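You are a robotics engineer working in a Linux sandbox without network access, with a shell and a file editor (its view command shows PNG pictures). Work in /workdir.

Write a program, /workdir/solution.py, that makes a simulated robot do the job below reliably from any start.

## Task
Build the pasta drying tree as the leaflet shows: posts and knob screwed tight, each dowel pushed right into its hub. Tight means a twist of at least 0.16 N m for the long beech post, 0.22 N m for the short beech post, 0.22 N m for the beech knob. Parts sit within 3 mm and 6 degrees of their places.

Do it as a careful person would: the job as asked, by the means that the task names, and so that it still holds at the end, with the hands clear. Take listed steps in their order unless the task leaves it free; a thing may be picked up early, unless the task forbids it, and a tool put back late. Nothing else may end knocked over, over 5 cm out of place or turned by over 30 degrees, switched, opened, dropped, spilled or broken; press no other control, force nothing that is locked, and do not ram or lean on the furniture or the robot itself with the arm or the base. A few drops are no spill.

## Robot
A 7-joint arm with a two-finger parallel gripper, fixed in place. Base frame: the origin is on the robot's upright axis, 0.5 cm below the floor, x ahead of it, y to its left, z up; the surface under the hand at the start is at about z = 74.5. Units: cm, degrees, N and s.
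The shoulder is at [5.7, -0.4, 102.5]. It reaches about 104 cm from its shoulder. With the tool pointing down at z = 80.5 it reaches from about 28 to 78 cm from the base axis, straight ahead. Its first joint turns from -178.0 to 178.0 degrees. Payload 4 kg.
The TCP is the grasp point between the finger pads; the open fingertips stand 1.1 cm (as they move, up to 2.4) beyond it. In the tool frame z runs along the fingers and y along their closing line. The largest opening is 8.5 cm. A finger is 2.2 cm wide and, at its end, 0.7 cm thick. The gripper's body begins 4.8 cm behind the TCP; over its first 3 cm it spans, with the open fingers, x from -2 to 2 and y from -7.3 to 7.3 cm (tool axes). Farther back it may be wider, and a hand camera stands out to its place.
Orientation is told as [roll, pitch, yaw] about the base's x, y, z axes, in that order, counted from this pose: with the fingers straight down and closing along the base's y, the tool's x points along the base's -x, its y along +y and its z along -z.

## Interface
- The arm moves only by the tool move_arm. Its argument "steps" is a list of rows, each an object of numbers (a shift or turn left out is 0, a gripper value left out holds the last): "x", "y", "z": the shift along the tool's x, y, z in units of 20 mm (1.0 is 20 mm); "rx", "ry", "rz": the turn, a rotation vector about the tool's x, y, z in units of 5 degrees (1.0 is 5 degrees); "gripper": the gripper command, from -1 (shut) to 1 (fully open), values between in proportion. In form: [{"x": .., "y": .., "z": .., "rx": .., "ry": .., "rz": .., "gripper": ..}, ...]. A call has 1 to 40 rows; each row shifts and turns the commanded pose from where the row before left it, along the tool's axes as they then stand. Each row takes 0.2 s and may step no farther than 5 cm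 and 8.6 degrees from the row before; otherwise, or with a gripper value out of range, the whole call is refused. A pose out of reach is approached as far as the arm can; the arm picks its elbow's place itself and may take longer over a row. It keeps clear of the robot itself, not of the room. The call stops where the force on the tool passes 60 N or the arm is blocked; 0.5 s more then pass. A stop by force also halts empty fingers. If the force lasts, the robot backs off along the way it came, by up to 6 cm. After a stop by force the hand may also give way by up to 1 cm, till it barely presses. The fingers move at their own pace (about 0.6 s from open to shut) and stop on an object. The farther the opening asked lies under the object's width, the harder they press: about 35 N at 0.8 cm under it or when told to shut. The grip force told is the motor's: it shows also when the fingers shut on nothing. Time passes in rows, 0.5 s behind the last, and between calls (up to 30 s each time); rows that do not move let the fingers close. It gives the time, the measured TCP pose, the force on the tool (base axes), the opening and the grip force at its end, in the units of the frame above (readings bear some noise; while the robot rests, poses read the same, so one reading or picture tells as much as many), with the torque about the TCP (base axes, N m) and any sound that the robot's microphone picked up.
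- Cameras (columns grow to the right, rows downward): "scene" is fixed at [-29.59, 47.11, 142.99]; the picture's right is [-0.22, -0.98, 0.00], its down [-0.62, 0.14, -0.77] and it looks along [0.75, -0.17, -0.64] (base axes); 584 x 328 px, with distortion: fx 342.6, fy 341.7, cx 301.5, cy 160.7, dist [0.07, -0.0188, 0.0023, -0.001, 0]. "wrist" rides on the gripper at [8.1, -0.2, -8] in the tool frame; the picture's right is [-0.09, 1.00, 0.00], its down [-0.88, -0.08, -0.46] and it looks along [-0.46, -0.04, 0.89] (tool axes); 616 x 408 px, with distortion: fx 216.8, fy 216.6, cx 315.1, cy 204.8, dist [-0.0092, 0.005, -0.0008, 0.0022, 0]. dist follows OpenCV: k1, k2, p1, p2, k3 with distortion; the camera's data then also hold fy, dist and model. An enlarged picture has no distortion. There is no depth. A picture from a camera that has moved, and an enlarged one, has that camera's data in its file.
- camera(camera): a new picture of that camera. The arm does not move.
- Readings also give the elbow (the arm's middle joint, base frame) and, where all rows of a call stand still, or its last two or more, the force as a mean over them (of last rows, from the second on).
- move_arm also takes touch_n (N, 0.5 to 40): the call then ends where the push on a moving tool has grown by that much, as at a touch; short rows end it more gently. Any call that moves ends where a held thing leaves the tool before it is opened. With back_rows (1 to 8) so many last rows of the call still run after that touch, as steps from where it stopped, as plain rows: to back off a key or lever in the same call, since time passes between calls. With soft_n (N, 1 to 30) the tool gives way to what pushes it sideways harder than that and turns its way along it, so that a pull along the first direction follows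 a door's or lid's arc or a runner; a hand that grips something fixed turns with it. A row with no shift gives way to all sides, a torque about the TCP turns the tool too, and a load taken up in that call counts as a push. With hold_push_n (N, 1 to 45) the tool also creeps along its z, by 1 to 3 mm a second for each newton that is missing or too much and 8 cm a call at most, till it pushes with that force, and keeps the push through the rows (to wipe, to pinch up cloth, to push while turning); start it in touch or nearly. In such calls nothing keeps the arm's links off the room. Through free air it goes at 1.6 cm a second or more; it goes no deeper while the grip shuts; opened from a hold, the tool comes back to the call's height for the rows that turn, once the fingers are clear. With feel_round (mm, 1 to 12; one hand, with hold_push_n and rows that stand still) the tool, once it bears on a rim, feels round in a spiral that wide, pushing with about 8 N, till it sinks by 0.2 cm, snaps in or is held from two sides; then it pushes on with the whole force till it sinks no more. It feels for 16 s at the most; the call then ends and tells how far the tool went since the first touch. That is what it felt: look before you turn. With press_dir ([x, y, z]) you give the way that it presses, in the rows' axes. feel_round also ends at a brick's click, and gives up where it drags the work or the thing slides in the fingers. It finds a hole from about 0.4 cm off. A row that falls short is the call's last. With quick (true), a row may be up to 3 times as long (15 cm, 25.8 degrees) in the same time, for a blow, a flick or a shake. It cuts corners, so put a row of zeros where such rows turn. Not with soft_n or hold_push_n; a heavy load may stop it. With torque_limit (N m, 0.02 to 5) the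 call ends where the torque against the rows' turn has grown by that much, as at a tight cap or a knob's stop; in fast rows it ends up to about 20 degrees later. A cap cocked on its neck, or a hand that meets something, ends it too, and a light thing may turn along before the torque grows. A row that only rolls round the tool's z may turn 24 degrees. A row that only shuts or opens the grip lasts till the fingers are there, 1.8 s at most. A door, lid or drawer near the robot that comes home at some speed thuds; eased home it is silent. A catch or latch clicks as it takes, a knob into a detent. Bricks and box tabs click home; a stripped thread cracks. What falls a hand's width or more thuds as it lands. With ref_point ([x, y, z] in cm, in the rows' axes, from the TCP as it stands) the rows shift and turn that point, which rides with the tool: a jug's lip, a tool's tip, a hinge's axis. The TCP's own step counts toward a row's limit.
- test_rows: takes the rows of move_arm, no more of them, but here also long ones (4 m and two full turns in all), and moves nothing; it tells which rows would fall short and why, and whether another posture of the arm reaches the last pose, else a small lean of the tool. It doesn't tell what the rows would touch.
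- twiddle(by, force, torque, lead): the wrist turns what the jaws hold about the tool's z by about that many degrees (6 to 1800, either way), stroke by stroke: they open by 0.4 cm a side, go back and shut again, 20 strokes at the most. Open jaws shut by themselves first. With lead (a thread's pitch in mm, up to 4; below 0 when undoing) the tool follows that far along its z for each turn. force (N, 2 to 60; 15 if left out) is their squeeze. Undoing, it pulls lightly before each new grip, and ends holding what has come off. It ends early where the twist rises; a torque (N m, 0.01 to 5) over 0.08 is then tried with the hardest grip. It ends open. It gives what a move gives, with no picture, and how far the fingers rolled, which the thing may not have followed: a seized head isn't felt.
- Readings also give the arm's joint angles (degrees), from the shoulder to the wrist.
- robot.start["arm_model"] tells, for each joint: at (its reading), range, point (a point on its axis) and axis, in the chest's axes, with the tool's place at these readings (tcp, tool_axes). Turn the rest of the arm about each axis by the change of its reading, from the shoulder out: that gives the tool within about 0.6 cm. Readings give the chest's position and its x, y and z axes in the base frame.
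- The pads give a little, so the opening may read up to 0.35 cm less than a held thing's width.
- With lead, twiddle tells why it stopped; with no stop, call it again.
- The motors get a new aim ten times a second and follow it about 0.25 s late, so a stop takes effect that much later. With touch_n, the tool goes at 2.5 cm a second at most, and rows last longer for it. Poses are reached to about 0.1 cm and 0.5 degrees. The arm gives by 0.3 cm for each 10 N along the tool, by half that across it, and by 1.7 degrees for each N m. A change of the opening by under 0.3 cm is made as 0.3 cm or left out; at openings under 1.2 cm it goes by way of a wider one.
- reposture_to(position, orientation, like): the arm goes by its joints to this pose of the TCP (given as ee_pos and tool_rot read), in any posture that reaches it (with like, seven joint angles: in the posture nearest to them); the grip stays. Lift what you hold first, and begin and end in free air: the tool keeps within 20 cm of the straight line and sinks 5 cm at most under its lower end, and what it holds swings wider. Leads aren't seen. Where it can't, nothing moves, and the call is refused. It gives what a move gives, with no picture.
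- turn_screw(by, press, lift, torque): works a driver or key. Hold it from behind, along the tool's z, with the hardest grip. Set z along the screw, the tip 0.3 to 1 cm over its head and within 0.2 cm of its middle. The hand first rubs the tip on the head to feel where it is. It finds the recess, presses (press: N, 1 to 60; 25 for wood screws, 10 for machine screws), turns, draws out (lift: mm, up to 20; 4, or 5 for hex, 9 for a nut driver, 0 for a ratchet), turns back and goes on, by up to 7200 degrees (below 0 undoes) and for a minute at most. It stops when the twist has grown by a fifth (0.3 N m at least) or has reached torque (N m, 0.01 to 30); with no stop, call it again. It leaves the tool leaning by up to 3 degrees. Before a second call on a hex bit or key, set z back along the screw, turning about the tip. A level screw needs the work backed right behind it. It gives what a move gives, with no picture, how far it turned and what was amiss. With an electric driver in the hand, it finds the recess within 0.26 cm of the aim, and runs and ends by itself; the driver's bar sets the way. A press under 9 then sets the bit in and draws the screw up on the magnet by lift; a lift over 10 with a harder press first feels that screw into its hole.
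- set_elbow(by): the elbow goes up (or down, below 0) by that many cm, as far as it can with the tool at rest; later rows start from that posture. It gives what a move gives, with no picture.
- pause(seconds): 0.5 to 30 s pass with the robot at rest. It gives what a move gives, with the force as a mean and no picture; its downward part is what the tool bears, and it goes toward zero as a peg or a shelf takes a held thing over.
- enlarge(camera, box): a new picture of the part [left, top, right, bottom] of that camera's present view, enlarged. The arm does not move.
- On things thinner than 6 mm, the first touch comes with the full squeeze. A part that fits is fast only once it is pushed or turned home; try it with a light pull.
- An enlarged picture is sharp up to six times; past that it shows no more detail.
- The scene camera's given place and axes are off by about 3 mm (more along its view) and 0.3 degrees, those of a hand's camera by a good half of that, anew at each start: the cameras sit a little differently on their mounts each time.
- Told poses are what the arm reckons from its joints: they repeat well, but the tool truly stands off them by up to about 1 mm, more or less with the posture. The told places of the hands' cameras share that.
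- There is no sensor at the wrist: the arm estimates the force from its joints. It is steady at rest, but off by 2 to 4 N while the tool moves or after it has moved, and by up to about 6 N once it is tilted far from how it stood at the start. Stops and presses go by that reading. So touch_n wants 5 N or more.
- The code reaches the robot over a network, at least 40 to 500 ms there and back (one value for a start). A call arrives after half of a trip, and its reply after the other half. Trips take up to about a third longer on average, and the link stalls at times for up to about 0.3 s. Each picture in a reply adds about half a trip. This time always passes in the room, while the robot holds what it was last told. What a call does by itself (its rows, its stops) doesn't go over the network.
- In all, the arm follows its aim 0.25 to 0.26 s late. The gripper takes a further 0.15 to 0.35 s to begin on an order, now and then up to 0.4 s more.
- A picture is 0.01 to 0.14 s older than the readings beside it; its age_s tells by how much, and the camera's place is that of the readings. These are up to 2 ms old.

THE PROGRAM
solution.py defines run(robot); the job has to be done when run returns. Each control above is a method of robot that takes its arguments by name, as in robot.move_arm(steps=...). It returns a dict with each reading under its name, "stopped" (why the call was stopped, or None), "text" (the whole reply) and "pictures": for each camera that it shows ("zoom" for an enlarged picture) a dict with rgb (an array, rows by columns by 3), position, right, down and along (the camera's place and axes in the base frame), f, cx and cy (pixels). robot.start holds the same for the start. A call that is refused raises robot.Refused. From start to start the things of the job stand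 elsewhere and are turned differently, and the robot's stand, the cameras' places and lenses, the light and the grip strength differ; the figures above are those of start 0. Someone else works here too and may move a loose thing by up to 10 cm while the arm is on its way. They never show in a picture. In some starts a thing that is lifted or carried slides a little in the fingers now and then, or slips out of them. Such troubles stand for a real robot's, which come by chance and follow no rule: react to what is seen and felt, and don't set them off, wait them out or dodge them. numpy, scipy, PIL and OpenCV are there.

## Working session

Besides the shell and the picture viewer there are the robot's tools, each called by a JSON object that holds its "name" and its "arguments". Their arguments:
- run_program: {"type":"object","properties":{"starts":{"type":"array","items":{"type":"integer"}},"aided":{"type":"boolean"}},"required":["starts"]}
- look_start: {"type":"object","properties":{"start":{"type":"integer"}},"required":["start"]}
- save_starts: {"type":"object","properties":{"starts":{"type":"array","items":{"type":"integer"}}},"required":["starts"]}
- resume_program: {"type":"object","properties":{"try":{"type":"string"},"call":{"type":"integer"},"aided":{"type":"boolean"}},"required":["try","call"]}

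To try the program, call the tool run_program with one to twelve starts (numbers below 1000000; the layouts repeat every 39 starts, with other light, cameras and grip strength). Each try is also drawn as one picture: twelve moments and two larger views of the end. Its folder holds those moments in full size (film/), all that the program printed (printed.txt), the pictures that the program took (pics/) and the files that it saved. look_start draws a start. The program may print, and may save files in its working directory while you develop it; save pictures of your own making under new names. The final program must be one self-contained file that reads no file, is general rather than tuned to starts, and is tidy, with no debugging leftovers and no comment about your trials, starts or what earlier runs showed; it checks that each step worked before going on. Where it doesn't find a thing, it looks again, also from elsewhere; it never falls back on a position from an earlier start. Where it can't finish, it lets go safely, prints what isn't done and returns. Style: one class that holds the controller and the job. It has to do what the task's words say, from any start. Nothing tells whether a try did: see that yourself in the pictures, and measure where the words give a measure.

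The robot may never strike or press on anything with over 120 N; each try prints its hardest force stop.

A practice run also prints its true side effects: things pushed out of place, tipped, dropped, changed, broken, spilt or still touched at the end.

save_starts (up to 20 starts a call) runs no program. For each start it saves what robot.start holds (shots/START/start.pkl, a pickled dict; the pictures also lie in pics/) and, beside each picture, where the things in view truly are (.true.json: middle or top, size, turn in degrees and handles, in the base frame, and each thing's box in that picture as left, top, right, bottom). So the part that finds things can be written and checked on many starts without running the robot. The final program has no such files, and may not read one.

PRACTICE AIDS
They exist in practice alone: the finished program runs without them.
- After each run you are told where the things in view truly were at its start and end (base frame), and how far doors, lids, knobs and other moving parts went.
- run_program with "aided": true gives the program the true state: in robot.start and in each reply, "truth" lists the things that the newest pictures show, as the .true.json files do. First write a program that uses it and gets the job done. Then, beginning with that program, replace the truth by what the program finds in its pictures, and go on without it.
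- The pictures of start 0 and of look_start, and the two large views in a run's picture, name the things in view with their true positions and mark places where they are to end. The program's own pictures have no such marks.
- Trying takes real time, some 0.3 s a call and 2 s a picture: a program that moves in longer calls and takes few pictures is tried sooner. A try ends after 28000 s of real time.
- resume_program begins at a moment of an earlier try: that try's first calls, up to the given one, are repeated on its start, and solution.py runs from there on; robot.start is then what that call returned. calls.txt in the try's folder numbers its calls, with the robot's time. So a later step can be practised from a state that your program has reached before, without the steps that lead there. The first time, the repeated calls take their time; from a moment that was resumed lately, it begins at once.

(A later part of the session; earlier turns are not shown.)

{"name": "run_program", "arguments": {"starts": [23,5,31,27,15,22,29,9], "aided": true}}

```text
start 23: the program ran to its end; ended at 857 s after 271 calls; force stops 0; side effects: none; picture: runs/034_start23/film.png
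truly, at the start (base frame, cm): marble base middle [47.3, -17.4, 76.4], turned -99.0 degrees; green hub middle [40.2, -31.7, 76.1], turned -102.0 degrees; short dowel middle [58.8, 19.9, 76.7], turned -110.0 degrees; short dowel middle [57.7, 17.0, 76.7], turned -110.0 degrees; short dowel middle [56.7, 14.2, 76.7], turned -110.0 degrees; short dowel middle [55.7, 11.4, 76.7], turned -110.0 degrees; short dowel middle [54.6, 8.5, 76.7], turned -110.0 degrees; red hub middle [35.4, 4.6, 76.1], turned 3.0 degrees; long dowel middle [36.7, -44.1, 76.7], turned -62.0 degrees; long dowel middle [38.1, -46.8, 76.7], turned -62.0 degrees; long dowel middle [39.4, -49.2, 76.7], turned -62.0 degrees; long dowel middle [40.9, -52.1, 76.7], turned -62.0 degrees; long dowel middle [42.4, -54.7, 76.7], turned -62.0 degrees; long dowel middle [43.7, -57.2, 76.7], turned -62.0 degrees; long beech post middle [56.9, -29.3, 76.5], turned 73.0 degrees; short beech post middle [53.0, -3.2, 76.5], turned -175.0 degrees
truly, at the end (base frame, cm): marble base middle [47.3, -16.9, 76.4], turned -120.0 degrees; green hub middle [47.2, -16.9, 90.0], turned -85.0 degrees; short dowel middle [58.8, 19.9, 76.7], turned -110.0 degrees; short dowel middle [57.7, 17.0, 76.7], turned -110.0 degrees; short dowel middle [56.7, 14.2, 76.7], turned -110.0 degrees; short dowel middle [55.7, 11.4, 76.7], turned -110.0 degrees; short dowel middle [54.6, 8.5, 76.7], turned -110.0 degrees; red hub middle [47.3, -17.0, 99.7], turned -27.0 degrees; long dowel middle [36.7, -44.1, 76.7], turned -62.0 degrees; long dowel middle [38.1, -46.8, 76.7], turned -62.0 degrees; long dowel middle [39.4, -49.2, 76.7], turned -62.0 degrees; long dowel middle [40.9, -52.1, 76.7], turned -62.0 degrees; long dowel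 middle [42.4, -54.7, 76.7], turned -62.0 degrees; long dowel middle [43.7, -57.2, 76.7], turned -62.0 degrees; long beech post middle [47.3, -16.9, 84.6], turned -148.0 degrees; short beech post middle [47.3, -16.9, 96.7], turned 29.0 degrees

start 5: the program ran to its end; ended at 1647 s after 634 calls; force stops 0; side effects: none; picture: runs/034_start5/film.png
truly, at the start (base frame, cm): marble base middle [52.0, -4.9, 75.7], turned -88.0 degrees; green hub middle [42.7, -15.9, 75.4], turned -150.0 degrees; short dowel middle [48.7, 37.5, 75.9], turned -77.0 degrees; short dowel middle [49.5, 34.3, 75.9], turned -77.0 degrees; short dowel middle [50.2, 31.3, 75.9], turned -77.0 degrees; short dowel middle [50.9, 28.4, 75.9], turned -77.0 degrees; short dowel middle [51.6, 25.4, 75.9], turned -77.0 degrees; red hub middle [30.7, 13.4, 75.4], turned 98.0 degrees; long dowel middle [37.5, -32.7, 75.9], turned -102.0 degrees; long dowel middle [36.8, -35.7, 75.9], turned -102.0 degrees; long dowel middle [36.2, -38.7, 75.9], turned -102.0 degrees; long dowel middle [35.5, -41.7, 75.9], turned -102.0 degrees; long dowel middle [34.9, -44.7, 75.9], turned -102.0 degrees; long dowel middle [34.2, -47.9, 75.9], turned -102.0 degrees; long beech post middle [53.6, -24.5, 75.7], turned -20.0 degrees; short beech post middle [52.6, 10.8, 75.7], turned -19.0 degrees
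truly, at the end (base frame, cm): marble base middle [46.5, -1.9, 75.7], turned -96.0 degrees; green hub middle [46.5, -1.9, 89.5], turned -169.0 degrees; short dowel middle [45.5, -8.5, 89.5], turned 171.0 degrees; short dowel middle [43.4, 3.9, 89.4], turned -154.0 degrees; short dowel middle [51.0, 2.9, 89.5], turned -44.0 degrees; short dowel middle [52.5, -4.7, 89.3], turned -114.0 degrees; short dowel middle [39.9, -3.1, 89.5], turned 100.0 degrees; red hub middle [46.5, -1.9, 99.4], turned 55.0 degrees; long dowel middle [55.5, -2.7, 99.3], turned -94.0 degrees; long dowel middle [37.6, -1.0, 99.3], turned 84.0 degrees; long dowel middle [41.4, -9.3, 99.4], turned 145.0 degrees; long dowel middle [51.8, 5.4, 99.3], turned -36.0 degrees; long dowel middle [50.3, -10.1, 99.3], turned -155.0 degrees; long dowel middle [42.8, 6.3, 99.4], turned 24.0 degrees; long beech post middle [46.5, -1.9, 84.0], turned 28.0 degrees; short beech post middle [46.5, -1.9, 96.2], turned 139.0 degrees

start 31: the program ran to its end; ended at 1617 s after 638 calls; force stops 0; side effects: none; picture: runs/034_start31/film.png
truly, at the start (base frame, cm): marble base middle [51.2, -5.0, 74.8], turned -97.0 degrees; green hub middle [35.4, -3.8, 74.5], turned 163.0 degrees; short dowel middle [48.0, 34.2, 75.0], turned -106.0 degrees; short dowel middle [47.2, 31.3, 75.0], turned -106.0 degrees; short dowel middle [46.4, 28.5, 75.0], turned -106.0 degrees; short dowel middle [45.6, 25.6, 75.0], turned -106.0 degrees; short dowel middle [44.7, 22.8, 75.0], turned -106.0 degrees; red hub middle [45.5, 13.6, 74.5], turned 45.0 degrees; long dowel middle [37.0, -34.8, 75.0], turned -84.0 degrees; long dowel middle [37.3, -37.8, 75.0], turned -84.0 degrees; long dowel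 middle [37.6, -40.7, 75.0], turned -84.0 degrees; long dowel middle [37.9, -43.6, 75.0], turned -84.0 degrees; long dowel middle [38.2, -46.6, 75.0], turned -84.0 degrees; long dowel middle [38.5, -49.5, 75.0], turned -84.0 degrees; long beech post middle [48.3, -24.1, 74.8], turned 62.0 degrees; short beech post middle [66.2, 10.3, 74.8], turned -71.0 degrees
truly, at the end (base frame, cm): marble base middle [51.0, -4.2, 74.8], turned 156.0 degrees; green hub middle [51.0, -4.3, 88.1], turned 63.0 degrees; short dowel middle [51.9, -10.6, 88.1], turned -172.0 degrees; short dowel middle [54.0, 1.4, 88.1], turned -28.0 degrees; short dowel middle [46.5, 0.3, 88.1], turned 45.0 degrees; short dowel middle [45.3, -7.1, 88.1], turned 117.0 degrees; short dowel middle [57.3, -5.3, 88.1], turned -100.0 degrees; red hub middle [51.0, -4.2, 97.6], turned -77.0 degrees; long dowel middle [59.4, -6.8, 97.6], turned -108.0 degrees; long dowel middle [42.7, -1.7, 97.6], turned 73.0 degrees; long dowel middle [44.7, -10.2, 97.6], turned 133.0 degrees; long dowel middle [57.4, 1.7, 97.6], turned -47.0 degrees; long dowel middle [53.0, -12.7, 97.5], turned -168.0 degrees; long dowel middle [49.1, 4.3, 97.6], turned 13.0 degrees; long beech post middle [51.0, -4.2, 82.8], turned 115.0 degrees; short beech post middle [51.0, -4.2, 94.6], turned 102.0 degrees

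start 27: the program ran to its end; ended at 3010 s after 1296 calls; force stops 4, the hardest at 68 N; side effects: tree long dowel on the floor; picture: runs/034_start27/film.png
truly, at the start (base frame, cm): marble base middle [41.4, 52.3, 75.0], turned 150.0 degrees; green hub middle [49.5, 32.6, 74.7], turned -69.0 degrees; short dowel middle [2.5, 69.4, 75.3], turned -23.0 degrees; short dowel middle [5.2, 68.2, 75.3], turned -23.0 degrees; short dowel middle [7.7, 67.1, 75.3], turned -23.0 degrees; short dowel middle [10.7, 65.9, 75.3], turned -23.0 degrees; short dowel middle [13.2, 64.8, 75.3], turned -23.0 degrees; red hub middle [27.7, 36.5, 74.7], turned -39.0 degrees; long dowel middle [58.4, 32.5, 75.3], turned -37.0 degrees; long dowel middle [60.8, 30.7, 75.3], turned -37.0 degrees; long dowel middle [63.1, 28.9, 75.3], turned -37.0 degrees; long dowel middle [65.5, 27.1, 75.3], turned -37.0 degrees; long dowel middle [67.9, 25.3, 75.3], turned -37.0 degrees; long dowel middle [70.2, 23.5, 75.3], turned -37.0 degrees; long beech post middle [52.9, 44.3, 75.1], turned -129.0 degrees; short beech post middle [28.7, 62.6, 75.1], turned 85.0 degrees
truly, at the end (base frame, cm): marble base middle [27.5, 32.5, 75.0], turned 138.0 degrees; green hub middle [27.5, 32.5, 88.4], turned -45.0 degrees; short dowel middle [32.1, 28.0, 88.3], turned 46.0 degrees; short dowel middle [21.2, 33.5, 88.3], turned 81.0 degrees; short dowel middle [26.6, 38.8, 88.3], turned 9.0 degrees; short dowel middle [33.2, 35.4, 88.3], turned -63.0 degrees; short dowel middle [24.6, 26.8, 88.3], turned 154.0 degrees; red hub middle [27.6, 32.5, 97.9], turned -58.0 degrees; long dowel middle [31.8, 40.1, 97.7], turned -31.0 degrees; long dowel middle [23.1, 24.4, 97.7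], turned 149.0 degrees; long dowel middle [36.3, 32.8, 97.9], turned -88.0 degrees; long dowel middle [18.9, 32.0, 97.9], turned 93.0 degrees; long dowel middle [22.8, 39.8, 98.0], turned 33.0 degrees; long beech post middle [27.5, 32.5, 83.0], turned 95.0 degrees; short beech post middle [27.5, 32.5, 94.9], turned -64.0 degrees; beech knob middle [27.5, 32.5, 101.3], turned -168.0 degrees

start 15: the program ran to its end; ended at 1691 s after 607 calls; force stops 0; side effects: none; picture: runs/034_start15/film.png
truly, at the start (base frame, cm): marble base middle [29.3, 41.4, 75.9], turned -28.0 degrees; green hub middle [41.7, 30.6, 75.6], turned -31.0 degrees; short dowel middle [2.2, 61.4, 76.1], turned -7.0 degrees; short dowel middle [5.2, 61.1, 76.1], turned -7.0 degrees; short dowel middle [8.2, 60.7, 76.1], turned -7.0 degrees; short dowel middle [10.9, 60.4, 76.1], turned -7.0 degrees; short dowel middle [14.1, 60.1, 76.1], turned -7.0 degrees; red hub middle [30.4, 18.9, 75.6], turned -107.0 degrees; long dowel middle [52.7, 16.2, 76.1], turned -14.0 degrees; long dowel middle [55.8, 15.4, 76.1], turned -14.0 degrees; long dowel middle [58.7, 14.7, 76.1], turned -14.0 degrees; long dowel middle [61.6, 13.9, 76.1], turned -14.0 degrees; long dowel middle [64.3, 13.3, 76.1], turned -14.0 degrees; long dowel middle [67.3, 12.6, 76.1], turned -14.0 degrees; long beech post middle [38.7, 57.2, 75.9], turned -10.0 degrees; short beech post middle [52.9, 32.8, 75.9], turned 145.0 degrees
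truly, at the end (base frame, cm): marble base middle [29.2, 41.1, 75.9], turned -48.0 degrees; green hub middle [29.2, 41.1, 89.4], turned -19.0 degrees; short dowel middle [35.4, 38.9, 89.4], turned -109.0 degrees; short dowel middle [25.5, 46.4, 89.4], turned 35.0 degrees; short dowel middle [23.0, 39.2, 89.4], turned 107.0 degrees; short dowel middle [29.1, 34.6, 89.4], turned 179.0 degrees; short dowel middle [33.1, 46.2, 89.4], turned -37.0 degrees; red hub middle [29.2, 41.1, 99.1], turned -97.0 degrees; long dowel middle [30.3, 49.9, 99.0], turned -7.0 degrees; long dowel middle [28.1, 32.4, 99.0], turned 173.0 degrees; long dowel middle [37.4, 44.5, 99.1], turned -68.0 degrees; long dowel middle [21.0, 37.7, 99.1], turned 113.0 degrees; long dowel middle [22.2, 46.5, 99.2], turned 52.0 degrees; long dowel middle [36.2, 35.8, 99.1], turned -127.0 degrees; long beech post middle [29.2, 41.1, 84.0], turned 92.0 degrees; short beech post middle [29.2, 41.1, 96.0], turned -126.0 degrees

start 22: the program ran to its end; ended at 1744 s after 676 calls; force stops 0; side effects: none; picture: runs/034_start22/film.png
truly, at the start (base frame, cm): marble base middle [48.3, 40.1, 75.7], turned -33.0 degrees; green hub middle [45.2, 16.5, 75.4], turned 138.0 degrees; short dowel middle [9.8, 61.3, 76.0], turned -12.0 degrees; short dowel middle [13.2, 60.6, 76.0], turned -12.0 degrees; short dowel middle [16.8, 59.8, 76.0], turned -12.0 degrees; short dowel middle [20.1, 59.1, 76.0], turned -12.0 degrees; short dowel middle [23.5, 58.3, 76.0], turned -12.0 degrees; red hub middle [35.1, 46.1, 75.4], turned 105.0 degrees; long dowel middle [69.7, 22.4, 76.0], turned -49.0 degrees; long dowel middle [72.0, 19.8, 76.0], turned -49.0 degrees; long dowel middle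 [74.2, 17.2, 76.0], turned -49.0 degrees; long dowel middle [76.5, 14.6, 76.0], turned -49.0 degrees; long dowel middle [78.7, 12.0, 76.0], turned -49.0 degrees; long dowel middle [80.9, 9.3, 76.0], turned -49.0 degrees; long beech post middle [61.4, 29.7, 75.8], turned -145.0 degrees; short beech post middle [46.7, 65.4, 75.8], turned 26.0 degrees
truly, at the end (base frame, cm): marble base middle [44.2, 31.4, 75.7], turned -39.0 degrees; green hub middle [44.2, 31.3, 91.2], turned 128.0 degrees; short dowel middle [39.6, 37.2, 91.2], turned 38.0 degrees; short dowel middle [51.3, 29.2, 91.2], turned -107.0 degrees; short dowel middle [44.3, 23.9, 91.2], turned -179.0 degrees; short dowel middle [37.2, 28.9, 91.2], turned 109.0 degrees; short dowel middle [48.4, 37.5, 91.2], turned -35.0 degrees; red hub middle [44.2, 31.4, 102.3], turned 87.0 degrees; long dowel middle [53.2, 36.0, 102.2], turned -63.0 degrees; long dowel middle [35.2, 26.8, 102.2], turned 117.0 degrees; long dowel middle [43.6, 21.3, 102.2], turned 177.0 degrees; long dowel middle [44.6, 41.5, 102.3], turned -3.0 degrees; long dowel middle [52.7, 25.9, 102.2], turned -123.0 degrees; long dowel middle [35.7, 36.9, 102.3], turned 57.0 degrees; long beech post middle [44.2, 31.4, 85.0], turned 136.0 degrees; short beech post middle [44.2, 31.4, 98.8], turned 76.0 degrees

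start 29: the program ran to its end; ended at 1763 s after 661 calls; force stops 0; side effects: none; picture: runs/034_start29/film.png
truly, at the start (base frame, cm): marble base middle [56.1, 3.1, 75.8], turned 99.0 degrees; green hub middle [37.3, 14.5, 75.5], turned 152.0 degrees; short dowel middle [64.8, 42.3, 76.1], turned -101.0 degrees; short dowel middle [64.2, 39.2, 76.1], turned -101.0 degrees; short dowel middle [63.4, 35.6, 76.1], turned -101.0 degrees; short dowel middle [62.8, 32.2, 76.1], turned -101.0 degrees; short dowel middle [62.1, 29.0, 76.1], turned -101.0 degrees; red hub middle [35.4, -15.5, 75.5], turned 73.0 degrees; long dowel middle [41.7, -25.9, 76.1], turned -96.0 degrees; long dowel middle [41.3, -29.4, 76.1], turned -96.0 degrees; long dowel middle [40.9, -32.8, 76.1], turned -96.0 degrees; long dowel middle [40.5, -36.2, 76.1], turned -96.0 degrees; long dowel middle [40.2, -39.6, 76.1], turned -96.0 degrees; long dowel middle [39.8, -43.1, 76.1], turned -96.0 degrees; long beech post middle [54.6, 19.6, 75.9], turned -20.0 degrees; short beech post middle [52.0, -18.7, 75.9], turned -150.0 degrees
truly, at the end (base frame, cm): marble base middle [53.4, 3.4, 75.8], turned 99.0 degrees; green hub middle [53.5, 3.4, 91.3], turned 128.0 degrees; short dowel middle [53.6, -4.0, 91.3], turned 1.0 degrees; short dowel middle [48.9, 9.3, 91.3], turned 39.0 degrees; short dowel middle [57.7, 9.5, 91.3], turned -35.0 degrees; short dowel middle [60.6, 1.3, 91.3], turned -107.0 degrees; short dowel middle [46.4, 1.0, 91.3], turned 109.0 degrees; red hub middle [53.4, 3.5, 102.4], turned 67.0 degrees; long dowel middle [63.5, 4.6, 102.3], turned -84.0 degrees; long dowel middle [43.3, 2.3, 102.3], turned 96.0 degrees; long dowel middle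 [59.5, -4.6, 102.3], turned -143.0 degrees; long dowel middle [47.3, 11.6, 102.4], turned 37.0 degrees; long dowel middle [49.4, -5.8, 102.3], turned 157.0 degrees; long dowel middle [57.5, 12.7, 102.5], turned -24.0 degrees; long beech post middle [53.4, 3.4, 85.1], turned 39.0 degrees; short beech post middle [53.4, 3.4, 98.9], turned 30.0 degrees

start 9: the program ran to its end; ended at 1712 s after 638 calls; force stops 0; side effects: none; picture: runs/034_start9/film.png
truly, at the start (base frame, cm): marble base middle [48.1, 32.7, 75.2], turned -126.0 degrees; green hub middle [42.2, 11.6, 75.0], turned 175.0 degrees; short dowel middle [23.0, 67.7, 75.5], turned -77.0 degrees; short dowel middle [23.7, 64.7, 75.5], turned -77.0 degrees; short dowel middle [24.4, 61.6, 75.5], turned -77.0 degrees; short dowel middle [25.1, 58.6, 75.5], turned -77.0 degrees; short dowel middle [25.8, 55.5, 75.5], turned -77.0 degrees; red hub middle [30.8, 28.7, 75.0], turned 75.0 degrees; long dowel middle [68.8, 14.5, 75.5], turned -48.0 degrees; long dowel middle [70.9, 12.2, 75.5], turned -48.0 degrees; long dowel middle [73.0, 9.9, 75.5], turned -48.0 degrees; long dowel middle [75.1, 7.6, 75.5], turned -48.0 degrees; long dowel middle [77.2, 5.2, 75.5], turned -48.0 degrees; long dowel middle [79.3, 2.9, 75.5], turned -48.0 degrees; long beech post middle [34.2, 47.7, 75.3], turned -144.0 degrees; short beech post middle [67.1, 40.8, 75.3], turned -29.0 degrees
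truly, at the end (base frame, cm): marble base middle [44.9, 25.8, 75.2], turned -129.0 degrees; green hub middle [44.9, 25.8, 89.4], turned -169.0 degrees; short dowel middle [41.7, 31.7, 89.4], turned -152.0 degrees; short dowel middle [51.0, 23.0, 89.3], turned -115.0 degrees; short dowel middle [44.1, 19.1, 89.4], turned 173.0 degrees; short dowel middle [38.3, 24.5, 89.3], turned 101.0 degrees; short dowel middle [49.5, 30.7, 89.3], turned -43.0 degrees; red hub middle [44.9, 25.8, 99.4], turned 55.0 degrees; long dowel middle [50.1, 33.4, 99.4], turned -35.0 degrees; long dowel middle [39.5, 18.3, 99.4], turned 144.0 degrees; long dowel middle [54.0, 25.0, 99.4], turned -95.0 degrees; long dowel middle [35.7, 26.8, 99.4], turned 84.0 degrees; long dowel middle [41.1, 34.2, 99.5], turned 24.0 degrees; long dowel middle [48.7, 17.4, 99.4], turned -156.0 degrees; long beech post middle [44.9, 25.8, 83.7], turned 25.0 degrees; short beech post middle [44.9, 25.8, 96.3], turned -166.0 degrees
```

```bash
cd /workdir; python dev/sm.py 034_start{23,5,31,27,15,22,29,9} | cut -c1-330
```

```text
-- 034_start23
get_bearings@0 ERR [-.05 .05 .26] S .939/.941 <16>
shortpost@90 g2/.60 **short post is not where it was.@96 <14> g1/.46 [.02 -.04 -.17] r900 r211! r1!
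knob@163 g1/.76 {#172 heard: thud', 'stopped in row 15: th} **knob slipped out of fingers.@172 <12> g0/.08 **knob is not where it was.@192 <12> g0/.08 **knob is not where it was.@210 <12> g1/.13 [.03 -.16 .11] {#239 heard: thud, thud']} **knob is not where it was.@243 <12> g3/.88 **knob is not where it was.@256 <12> g3/.87 **kno
withdraw@270 **Not done: mount knob, push in short dowel 1, push in sho@270 END calls 271 t 857 real 673 
gaps
-- 034_start5
get_bearings@0 ERR [-.04 .01 .01] S .957/.959 <16>
longpost@43 g3/.46 **long post is not where it was.@45 <16> g2/.44 [.11 .01 -.07] r900 r104! r1!
withdraw@632 **The tree is built.@632 END calls 634 t 1647 real 2023 
gaps -2/6p6:8 6/-2p-9:6 -1/-2p3:6 -2/7p7:7 -4/10p-1:6 2/5p1:5 -2/6p1:5 -3/12p1:6 7/-2p-1:6 2/10p-9:6 -1/1p0:5
-- 034_start31
get_bearings@0 ERR [.04 .04 .02] S .927/.924 <16>
short3@303 g0/.33|91,-1|36,0|3,-1|2,22 G4/10p-18 g0/.04|115,2|83,8|52,13|18,9|6,32|5,33 G-2/1p4
withdraw@637 **The tree is built.@637 END calls 638 t 1617 real 2024 
gaps 1/2p6:6 3/1p7:6 -3/-2p3:7 -2/1p4:10 4/-4p8:6 -2/2p4:5 0/-1p4:5 3/0p1:5 -2/0p-1:5 5/0p-5:4 -3/0p1:5
-- 034_start27
get_bearings@0 ERR [.03 .01 .06] S .924/.929 <16>
shortpost@112 noplan g1/.21 g1/.33 [.1 .01 -.12] r900 r172! r2!
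short0@214 g0/.67 {#239 out of reach, approached as far as t}|130,3 {#242 out of reach, approached as far as t}|123,-1 {#245 out of reach, approached as far as t}|122,-1 {#248 out of reach, approached as far as t}|122,-1 {#251 out of reach, approached as far as t}|125,-1 {#254 out of reach, approached as far as t}|124,-1 {#257 o
long1@472 g0/.62 {#490 out of reach, approached as far as t}|131,3 {#493 out of reach, approached as far as t}|126,3 {#496 out of reach, approached as far as t}|125,2 {#499 out of reach, approached as far as t}|127,3 {#502 out of reach, approached as far as t} {#504 out of reach, approached as far as t} {#506 out of reach, appro
long2@852 g0/.34|133,48|134,44|132,52|135,36 **long dowel did not enter its hole.@877 <3>|132,42|134,44|134,46|134,52 **long dowel did not enter its hole.@912 <4> g0/.31|128,28|129,54|127,38|131,42 **long dowel did not enter its hole.@961 <3>|138,47|135,51|137,48|137,51 **long dowel did not enter its hole.@998 <4> g0/.32|133,40|
long3@1096 g0/.33|134,36|133,42|136,43|133,44 **long dowel did not enter its hole.@1121 <3>|137,45|140,49|137,45|139,57 **long dowel did not enter its hole.@1158 <4> g0/.39|98,6|65,10|38,19|13,22|7,32|3,34 G10/3p-3
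withdraw@1295 **Not done: push in long dowel 2, push in long dowel 3.@1295 END calls 1296 t 3010 real 4156 
gaps 1/-1p0:14 -3/9p1:5 -3/9p2:6 -5/-3p-2:6 -3/8p-3:6 3/5p-7:5 57/54p-7:60 10/3p-3:14 -4/4p0:6 5/7p6:5
-- 034_start15
get_bearings@0 ERR [.02 .05 .09] S .932/.941 <16>
greenhub@69 g0/.13 **green hub is not where it was.@75 <15> g0/.13 [.02 . .11]
withdraw@606 **The tree is built.@606 END calls 607 t 1691 real 2053 
gaps 1/14p-6:5 0/8p-3:6 -2/-3p1:7 -1/4p-3:6 7/16p5:6 5/12p0:5 4/11p2:5 4/12p1:5 -1/12p2:5 6/3p10:5 6/3p-2:5
-- 034_start22
get_bearings@0 ERR [.02 .02 .07] S 1.071/1.076 <16>
shortpost@96 noplan g2/.32 g1/.31 [.06 .03 -.14] r900 r393! r1!
short2@282 g0/.27|110,1|56,0|14,1|5,0|4,25 G7/2p-15 g0/.12|115,-3|65,-4|19,-1|5,-2|-1,20 G1/2p10
withdraw@674 **The tree is built.@674 END calls 676 t 1744 real 2033 
gaps 0/3p2:7 0/8p3:8 1/2p10:10 -7/3p0:6 -1/4p3:8 1/1p-5:6 10/1p-1:6 7/-4p-2:5 3/6p1:6 4/-1p-4:6 1/7p1:6
-- 034_start29
get_bearings@0 ERR [.03 .01 .06] S 1.073/1.076 <16>
greenhub@78 g0/.11 {#85 stopped in row 7: the held thing lef} **green hub slipped out of fingers.@85 <15> g0/.10 [.02 .06 .17]
long2@490 g0/.23 {#507 out of reach, approached as far as t}|145,1 {#510 out of reach, approached as far as t}|137,-2 {#513 out of reach, approached as far as t}|132,-5|124,1|82,6|43,0|-8,-5|-17,19|-20,37 G0/0p-7
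long5@616 g0/.07 {#634 out of reach, approached as far as t}|162,1 {#637 out of reach, approached as far as t}|152,1|113,0|75,6|39,7|-6,0|-13,15|-18,32 G3/-1p6
withdraw@660 **The tree is built.@660 END calls 661 t 1763 real 2145 
gaps 1/4p6:7 -3/-2p-2:6 -4/4p9:6 0/11p8:8 0/1p-1:9 0/-2p3:5 6/8p3:6 0/0p-7:9 1/6p6:6 0/4p-2:7 3/-1p6:8
-- 034_start9
get_bearings@0 ERR [-.01 .07 .11] S .982/.976 <16>
longpost@45 g1/.42 **long post is not where it was.@47 <16> g1/.35 [-.01 -. -.12] r900 r248! r2!
withdraw@637 **The tree is built.@637 END calls 638 t 1712 real 2103 
gaps -4/-5p5:9 -2/-1p0:7 -1/4p10:9 1/3p6:6 1/-1p12:7 -4/0p0:6 -3/0p2:6 2/4p2:5 -3/-7p8:7 -1/-4p7:5 3/0p1:6
```

```bash
cd /workdir && wc -l dev/main.py && sed -n 1,420p dev/main.py
```

```text
1287 dev/main.py
"""Builds the pasta drying tree.

Every part is a solid of revolution. The hand camera finds the parts by colour in a top-down map
and then places them exactly by fitting their outlines to the colour edges in its pictures.
Poses are 4 x 4 matrices in the base frame (cm); a part's origin is its foot, its z is its axis.
"""
from contextlib import suppress
from types import SimpleNamespace as Record

import cv2
import numpy as np
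from numpy.linalg import inv, norm
from scipy import ndimage
from scipy.spatial.transform import Rotation

X, Y, Z = np.eye(3)
HIDDEN, TABLE, GREY, WOOD, RED, GREEN = range(6)


def post_profile(length):
    return [(0, 1.9), (1.6, 1.9), (2.6, 1.3), (length - 1.4, 1.3), (length - 0.6, 1.7), (length, 1.7)]


def rod_profile(length, radius, chamfer):
    return [(0, radius - chamfer), (chamfer, radius), (length - chamfer, radius), (length, radius - chamfer)]


def shape(colour, profile, stud=0.0, holes=0, thread=0.0, grips=()):
    """A kind of part at nominal size.

    profile: (height, radius) corners. thread: how far the part has to be screwed down.
    grips: (height, the hand's slant from square toward the part's top), the handiest first.
    """
    return Record(colour=colour, profile=np.array([(0, 0), *profile, (profile[-1][0], 0)], float),
                  stud=stud, holes=holes, thread=thread, grips=grips)


SHAPES = {
    "base": shape(GREY, rod_profile(2.2, 8.48, 0.1), stud=1.2),
    "green hub": shape(GREEN, rod_profile(2.8, 2.94, 0.1), holes=5, grips=[(1.9, 90), (1.6, 20)]),
    "red hub": shape(RED, rod_profile(2.8, 2.94, 0.1), holes=6, grips=[(1.9, 90), (1.6, 20)]),
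    "long post": shape(WOOD, post_profile(12.5), stud=3.8, thread=0.4,
                       grips=[(12.2, 90), (6.8, 30), (6.8, 22), (6.8, 14)]),
    "short post": shape(WOOD, post_profile(7.5), stud=3.8, thread=0.4,
                        grips=[(7.2, 90), (4.35, 30), (4.35, 22), (4.35, 14)]),
    "long dowel": shape(WOOD, rod_profile(16.5, 0.6, 0.12),
                        grips=[(7, 6), (5.7, 0), (7, 12), (5.7, -6), (9.5, 16), (9.5, 22)]),
    "short dowel": shape(WOOD, rod_profile(11.5, 0.6, 0.12), grips=[(6.9, 10), (6.9, 6), (6.9, 16), (6.9, 22)]),
    "knob": shape(WOOD, [(0, 1.4), (1.35, 1.4), (2.15, 1.95), (2.95, 2.1), (3.85, 1.75), (4.25, 1.05), (4.35, 0.6)],
                  thread=0.85, grips=[(2.9, 90), (2.9, 45), (2.9, 30), (2.9, 15)]),
}
TRUNK = ("long post", "green hub", "short post", "red hub", "knob")
BRANCHES = (("short dowel", "green hub"), ("long dowel", "red hub"))
HOLE_RADIUS, HOLE_DEPTH, RACK_HEIGHT = 0.7, 1.8, 2.0
THREAD_LEAD, TIGHT, TIGHT_ENOUGH = 1.25, 0.33, 0.26

UPPER_ARM, FOREARM, HAND = 42.08, 31.43, 30.95
REACH = 72.2
MAP_CELL, MAP_CELLS = 0.3, 450
WIDE_OPEN = 8.5
ATTEMPTS = 6
OUTLOOKS = ((0, 54), (7, 60), (-7, 46))
CASTS = np.array([(0, 0), (9, 5), (-9, -5), (9, -5), (-9, 5), (0, 10), (0, -10)]) / 100 + (0.01, -0.02)


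def new_part(kind, pose):
    return Record(identity=object(), kind=kind, pose=pose, holes=0, dowels={})


def shift(vector):
    vector = np.asarray(vector, float)
    pose = np.tile(np.eye(4), vector.shape[:-1] + (1, 1))
    pose[..., :3, 3] = vector
    return pose


def turn(axis, degrees=1.0):
    vector = np.multiply.outer(np.asarray(degrees, float), axis)
    pose = shift(np.zeros_like(vector))
    matrices = Rotation.from_rotvec(vector.reshape(-1, 3), degrees=True).as_matrix()
    pose[..., :3, :3] = matrices.reshape(vector.shape + (3,))
    return pose


def turning(pose):
    """The rotation vector of a pose, in degrees."""
    return Rotation.from_matrix(pose[..., :3, :3]).as_rotvec(degrees=True)


def apply(pose, points):
    if np.ndim(points) == 1:
        return pose[..., :3, :3] @ points + pose[..., :3, 3]
    return points @ pose[..., :3, :3].swapaxes(-1, -2) + pose[..., None, :3, 3]


def unit(vectors):
    return vectors / np.maximum(norm(vectors, axis=-1, keepdims=True), 1e-9)


def bearing(vector):
    return np.degrees(np.arctan2(vector[..., 1], vector[..., 0]))


def excess(value, limit):
    return np.maximum(value - limit, 0)


def fingertip(opening):
    """How far the fingertips stand beyond the TCP."""
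    return 2.4 - 1.3 * (max(opening, 0) / 8.5) ** 2.4


def gaps(points, cylinders):
    """Signed distances from points to cylinders given as rows of foot, axis, length and radius."""
    foot, axis, length, radius = cylinders[:, :3], cylinders[:, 3:6], cylinders[:, 6], cylinders[:, 7]
    along = points @ axis.T - (foot * axis).sum(1)
    squared = (points ** 2).sum(-1, keepdims=True) - 2 * points @ foot.T + (foot ** 2).sum(1)
    beside = np.sqrt(excess(squared, along ** 2)) - radius
    beyond = np.maximum(-along, along - length)
    return np.hypot(excess(beside, 0), excess(beyond, 0)) + np.minimum(np.maximum(beside, beyond), 0)


def paced(poses_at, pace):
    """Rows along a path (a function of 0..1), at most pace cm each, that start and end gently."""
    fine = np.linspace(0, 1, 30)
    poses = poses_at(fine)
    steps = inv(poses[:-1]) @ poses[1:]
    effort = np.cumsum(np.maximum(norm(steps[:, :3, 3], axis=1) / pace, norm(turning(steps), axis=1) / 7) + 1e-6)
    count = int(np.ceil(effort[-1])) + 2
    speed = np.minimum(np.minimum(np.arange(1, count + 1), np.arange(count, 0, -1)), 3)
    return poses_at(np.interp(np.cumsum(speed) / speed.sum() * effort[-1], np.r_[0, effort], fine))


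class TreeBuilder:
    """The arm's controller, its vision and the job. A step that goes wrong raises RuntimeError."""

    def __init__(self, robot):
        self.robot = robot
        start = robot.start
        points = np.array(start["arm_model"]["point"])
        self.shoulder = np.array(start["chest position"]) + [*points[0, :2], points[1, 2]]
        self.held = self.in_hand = None
        self.read(start)
        self.aim = self.tool
        self.lens = start["pictures"]["wrist"]
        self.mount = inv(self.tool) @ self.camera_pose(self.lens)
        self.mount_error = np.eye(4)
        self.neutral = CASTS[0]
        self.dowel_lightness = 1.0
        self.scale = 1.0
        self.table = 74.5
        self.ahead = bearing(self.tool[:3, 3] - self.shoulder)
        self.sector = self.ahead + np.array([-26, 26])
        self.tree = []
        self.loose = []
        self.racks = []
        self.walls = np.empty((0, 8))
        self.ground = None

    # ---------------------------------------------------------------- parts

    def profile(self, kind):
        return SHAPES[kind].profile.T * self.scale

    def size(self, kind):
        """Length, radius and stud length."""
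        heights, radii = self.profile(kind)
        return heights[-1], radii.max(), SHAPES[kind].stud * self.scale

    def middle(self, part):
        return apply(part.pose, self.size(part.kind)[0] / 2 * Z)

    def mounted(self, kind):
        return next((part for part in self.tree if part.kind == kind), None)

    def top(self, part):
        return apply(part.pose, self.size(part.kind)[0] * Z)

    def girth(self, kind, height):
        heights, radii = self.profile(kind)
        return np.interp(height, heights[1:-1], radii[1:-1], left=0, right=0)

    def cylinders(self, parts):
        rows = []
        for part in parts:
            length, radius, stud = self.size(part.kind)
            rows.append([*part.pose[:3, 3], *part.pose[:3, 2], length, radius])
            if stud:
                rows.append([*apply(part.pose, length * Z), *part.pose[:3, 2], stud, 0.4])
        return np.reshape(rows, (-1, 8))

    def balls(self, kind):
        """Spheres (centre, radius) along a part's axis that roughly fill it."""
        length, radius, stud = self.size(kind)
        inset = min(radius, length / 2)
        body = np.linspace(inset, length - inset, int(length / 1.2) + 1)
        return np.array([(0, 0, h, radius) for h in body] + [(0, 0, length + h, 0.4) for h in np.arange(0.5, stud)])

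    def lying(self, kind, spot, heading, floor):
        """The pose in which a part rests on its side with its middle over spot."""
        heights, radii = self.profile(kind)
        fine = np.linspace(0, heights[-1], 50)
        balance = np.average(fine, weights=self.girth(kind, fine) ** 2)
        tilts = np.radians(np.arange(-15, 15, 0.1))[:, None]
        lifts = (radii * np.cos(tilts) - (heights - balance) * np.sin(tilts)).max(1)
        tilt = tilts[lifts.argmin(), 0]
        level = floor + lifts.min() + (heights[-1] / 2 - balance) * np.sin(tilt)
        return (shift([*spot[:2], level]) @ turn(Z, heading) @ turn(Y, 90 - np.degrees(tilt))
                @ shift(-heights[-1] / 2 * Z))

    def socket(self, hub, hole, out=0.0):
        """The pose of a dowel that is so far short of home in a hole; its x points up."""
        length, radius, _ = self.size(hub.kind)
        return (hub.pose @ turn(Z, hole * 360 / SHAPES[hub.kind].holes)
                @ shift([radius - HOLE_DEPTH * self.scale + out, 0, length / 2]) @ turn(Y, 90) @ turn(Z, 180))

    # ---------------------------------------------------------------- arm model

    def wrist(self, poses):
        return poses[..., :3, 3] - HAND * poses[..., :3, 2] - self.shoulder

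    def joints(self, poses):
        """Joint angles with the elbow straight up."""
        wrist = self.wrist(poses)
        span = norm(wrist, axis=-1)
        elbow = np.arccos(np.clip((span ** 2 - UPPER_ARM ** 2 - FOREARM ** 2) / (2 * UPPER_ARM * FOREARM), -1, 1))
        lift = np.arccos(wrist[..., 2] / span) - np.arctan2(FOREARM * np.sin(elbow), UPPER_ARM + FOREARM * np.cos(elbow))
        swing, lift, elbow = bearing(wrist), np.degrees(lift), np.degrees(elbow)
        hand = turn(Y, -lift - elbow) @ turn(Z, -swing) @ poses
        bend = np.degrees(np.arccos(np.clip(hand[..., 2, 2], -1, 1)))
        return np.stack([swing, lift, 0 * lift, elbow, -bearing(hand[..., :3, 2]), bend, bearing(hand[..., 2, :3])], -1)

    def pose_at(self, joints):
        swing, lift, _, elbow, twist, bend, roll = joints.T
        return (shift(self.shoulder) @ turn(Z, swing) @ turn(Y, lift) @ shift(UPPER_ARM * Z) @ turn(Y, elbow)
                @ shift(FOREARM * Z) @ turn(Z, -twist) @ turn(Y, bend) @ shift(HAND * Z) @ turn(Z, 180 - roll))

    def strain(self, poses):
        """A cost that is small in easy postures and above 1 where the arm cannot follow."""
        span = norm(self.wrist(poses), axis=-1)
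        twist, bend, roll = np.moveaxis(np.abs(self.joints(poses))[..., 4:], -1, 0)
        roll_limit = np.interp(span, [58, 70], [180, 166])
        hard = (4 * excess(span, REACH) + excess(29, span) + excess(bend, 112) / 2 + excess(8, bend) / 4
                + excess(twist, 125) / 10 + excess(roll, roll_limit) / 2)
        return hard + excess(span, 66) / 60 + excess(25, bend) / 100 + excess(roll, 90) / 400 + roll / 4000

    def within_reach(self, pose):
        """The pose, drawn level toward the shoulder as far as the arm's length demands."""
        wrist = self.wrist(pose)
        allowed = np.sqrt(max(REACH ** 2 - wrist[2] ** 2, 100))
        return shift(-unit(wrist * [1, 1, 0]) * excess(norm(wrist[:2]), allowed)) @ pose

    def hand_balls(self, opening):
        """Spheres (centre, radius) in the tool frame that fill the hand and what it holds."""
        half, tip = opening / 2, fingertip(opening)
        side = np.array([(0.75, half + 0.35, tip - 0.35, 0.35), (-0.75, half + 0.35, tip - 0.35, 0.35),
                         (0, half + 0.7, tip - 2, 1), (0, half + 1.2, tip - 3.8, 1.3), (0, half + 1.6, tip - 5.5, 1.7),
                         (0, 3.6 + opening / 5, -6.5, 2), (0, 1.5, -7, 2.2), (5.8, 3.3, -15, 2.2)])
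        centre = [(0, 0, -h, 3.8) for h in (11, 13, 15, 18, 21, 24)] + [(0, 0, -28, 4.8), (0, 0, -32, 4.8)]
        fittings = [(8.4, 0, -9.8, 2.3), (5.8, 0, -14.5, 2.4), (-4.1, 0, -9.5, 1.4), (-4.1, 0, -11.5, 1.4)]
        balls = np.vstack([side, side * [1, -1, 1, 1], centre, fittings])
        if self.held:
            load = self.balls(self.held.kind)
            balls = np.vstack([balls, np.column_stack([apply(self.in_hand, load[:, :3]), load[:, 3]])])
        return balls

    def clearances(self, poses, opening, ignore=None):
        """For each pose, the hand's distance from each obstacle."""
        parts = [part for part in self.tree + self.loose if part is not ignore]
        fixtures = [[0, 0, self.table - 50, *Z, 50, 300], [*self.shoulder[:2], 0, *Z, self.shoulder[2] + 6, 11]]
        obstacles = np.vstack([self.cylinders(parts), fixtures, self.walls])
        balls = self.hand_balls(opening)
        return np.array([(gaps(apply(pose, balls[:, :3]), obstacles) - balls[:, 3:]).min(0) for pose in poses])

    def crowding(self, pose, opening, ignore):
        """A cost that is small where the hand has room and above 1 where it would hit something."""
        room = self.clearances([pose], opening, ignore)
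        return (6 * excess(0.15, room) + 0.04 * excess(2, room) ** 2).sum()

    # ---------------------------------------------------------------- motion

    def read(self, reply):
        pose = shift(reply["ee_pos"])
        pose[:3, :3] = Rotation.from_euler("xyz", reply["tool_rot"], degrees=True).as_matrix()
        self.place_tool(pose @ turn(Y, 180))
        self.angles = np.array(reply["joint angles"])
        self.opening = reply["gripper_width"]
        return reply

    def place_tool(self, pose):
        self.tool = pose
        if self.held:
            self.held.pose = pose @ self.in_hand

    def command(self, name, **arguments):
        """A control that moves the arm by itself, so that the commanded pose has to be read anew."""
        reply = self.read(getattr(self.robot, name)(**arguments))
        self.aim = self.tool
        return reply

    def follow(self, poses, **options):
        """Moves through the poses, one row each; tells whether the last was reached without a stop."""
        for first in range(0, len(poses), 40):
            chunk = np.array([self.aim, *poses[first:first + 40]])
            steps = inv(chunk[:-1]) @ chunk[1:]
            rows = np.column_stack([steps[:, :3, 3] / 2, turning(steps) / 5]).tolist()
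            reply = self.command("move_arm", steps=[dict(zip(("x", "y", "z", "rx", "ry", "rz"), row)) for row in rows],
                                 **options)
            lost = self.opening < 0.4 or ("left the tool" in reply["text"] and self.held not in self.tree)
            if self.held and lost:
                kind, self.held = self.held.kind, None
                raise RuntimeError(f"the {kind} slipped out of the fingers")
            if reply["stopped"] or "out of reach" in reply["text"]:
                return False
            self.aim = chunk[-1]
        return True

    def glide(self, goal, pace=1.5, **options):
        """Moves in a straight line."""
        start, step = self.aim, inv(self.aim) @ goal
        line = paced(lambda s: start @ shift(np.outer(s, step[:3, 3])) @ turn(turning(step), s), pace)
        return self.follow(line, **options)

    def trim(self, goal):
        """Takes out what the measured pose still lacks of a goal close by."""
        self.aim = self.tool
        self.glide(goal, 0.5)

    def route(self, goal):
        """Rows to the goal that keep clear of everything known, going over or round it where needed."""
        def legs(stops, pace):
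            joints = [self.joints(pose) for pose in stops]
            for angles, near in zip(joints, (self.angles, joints[0], joints[3])):
                angles[6] += 360 * np.round((near[6] - angles[6]) / 360)
            for angles in joints[1:3]:
                angles[5] = min(angles[5], 110)
            return np.concatenate([paced(lambda s: self.pose_at(a + np.outer(s, b - a)), pace)
                                   for a, b in zip(joints, joints[1:]) if np.abs(b - a).max() > 0.2] + [[goal]])

        wanted = np.minimum(self.clearances([self.aim, goal], self.opening).min(0), 2.5) - 0.2
        low, high = max(self.aim[2, 3], goal[2, 3]), self.table + 46
        chance = np.random.default_rng(0)
        best = (np.inf, None)
        for trial in range(80):
            ends = [self.aim, goal]
            if trial:
                level = min(low + 4 * (trial - 1), high) if trial < 10 else low + chance.random() * (high - low)
                spread = 0 if trial < 10 else 7
                ends = [self.within_reach(shift([*chance.normal(0, spread, 2), level - end[2, 3]]) @ end) for end in ends]
            stops = [self.aim, *ends, goal]
            lack = excess(wanted, self.clearances(legs(stops, 2.0), self.opening)).max()
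            best = min(best, (lack, stops), key=lambda option: option[0])
            if lack < 0.01 * trial + 0.01:
                break
        if best[0] > 1.8:
            raise RuntimeError("there is no clear way for the arm")
        return legs(best[1], 3.5)

    def travel(self, goal):
        if abs(self.angles[2]) > 35 and abs(self.angles[6]) < 130:
            self.command("set_elbow", by=20)
        if not self.follow(self.route(self.within_reach(goal))):
            raise RuntimeError("the arm was stopped on its way")
        drift = inv(self.aim) @ self.tool
        self.aim = self.aim @ shift(0.7 * drift[:3, 3]) @ turn(turning(drift), 0.5)

    def grip(self, opening):
        if abs(opening - self.opening) > 0.2:
            self.read(self.robot.move_arm(steps=[{"gripper": float(np.clip(opening / 4.25 - 1, -1, 1))}]))

    def back_off(self, distance):
        self.glide(self.within_reach(self.aim @ shift(-distance * Z)))

    # ---------------------------------------------------------------- pictures

    @staticmethod
    def camera_pose(picture):
        pose = shift(picture["position"])
        axes = np.column_stack([picture["right"], picture["down"], picture["along"]])
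        pose[:3, :3] = Rotation.from_matrix(axes).as_matrix()
        return pose

    def picture(self, centre=None, radius=None):
        """A view from the hand camera with its pixels sorted by colour, enlarged round centre if given."""
        frame = np.array(self.lens["rgb"].shape[1::-1], float)
        half, spot = frame / 2, frame / 2
        if centre is not None:
            ray = apply(inv(self.tool @ self.mount @ self.mount_error), centre)
            span = self.lens["f"] * radius * norm(ray) / ray[2] ** 2
            half = np.clip(span, 20, half)
            spot = np.clip(ray[:2] / ray[2] * self.lens["f"] + [self.lens["cx"], self.lens["cy"]], half, frame - half)
        box = np.clip([spot - half, spot + half], 0, frame).ravel().tolist()
        return self.view(self.robot.enlarge(camera="wrist", box=box)["pictures"]["zoom"])

    def view(self, picture):
        view = Record(pose=self.camera_pose(picture), f=picture["f"], centre=np.array([picture["cx"], picture["cy"]]),
                      rgb=cv2.GaussianBlur(picture["rgb"].astype(np.float32), (0, 0), 0.7))
        self.place_tool(view.pose @ inv(self.mount))
        view.tint = np.log((view.rgb[..., ::2] + 8) / (view.rgb[..., 1:2] + 8))
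        view.hand = self.hand_mask(view)
        self.sort_colours(view)
        return view

    def sort_colours(self, view):
        red, blue = np.moveaxis(view.tint - self.neutral, -1, 0)
        hue, strength = np.degrees(np.arctan2(blue, red)) % 360, np.hypot(red, blue)
        labels = np.select([strength < 0.11, (hue > 75) & (hue < 168), (hue >= 168) & (hue < 255),
                            red > np.where(blue > -0.1, 0.2 - 1.8 * blue, 0.34 - 0.42 * blue)],
                           [GREY, TABLE, GREEN, RED], WOOD)
        colourless = (strength < 0.13) | (strength * view.rgb.max(2) < 12)
        hand = ndimage.binary_opening(view.hand & colourless, iterations=2)
        view.labels = np.where(hand, HIDDEN, labels).astype(np.uint8)

    def hand_mask(self, view):
        """The pixels that may show the fingers or the palm."""
        half, tip = self.opening / 2, fingertip(self.opening)
        slabs = [[(1.4, half - 0.3, half + 1.1, tip + 0.4), (1.5, half - 0.3, half + 2, tip - 4)],
                 [(2.3, half - 0.3, half + 3.2, tip - 3.4), (2.3, 0.3, 7.3, -7)],
                 [(2.4, -4, 4, -4.8), (3.5, -4, 4, -7.5)]]
        mask = np.zeros(view.rgb.shape[:2], np.uint8)
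```

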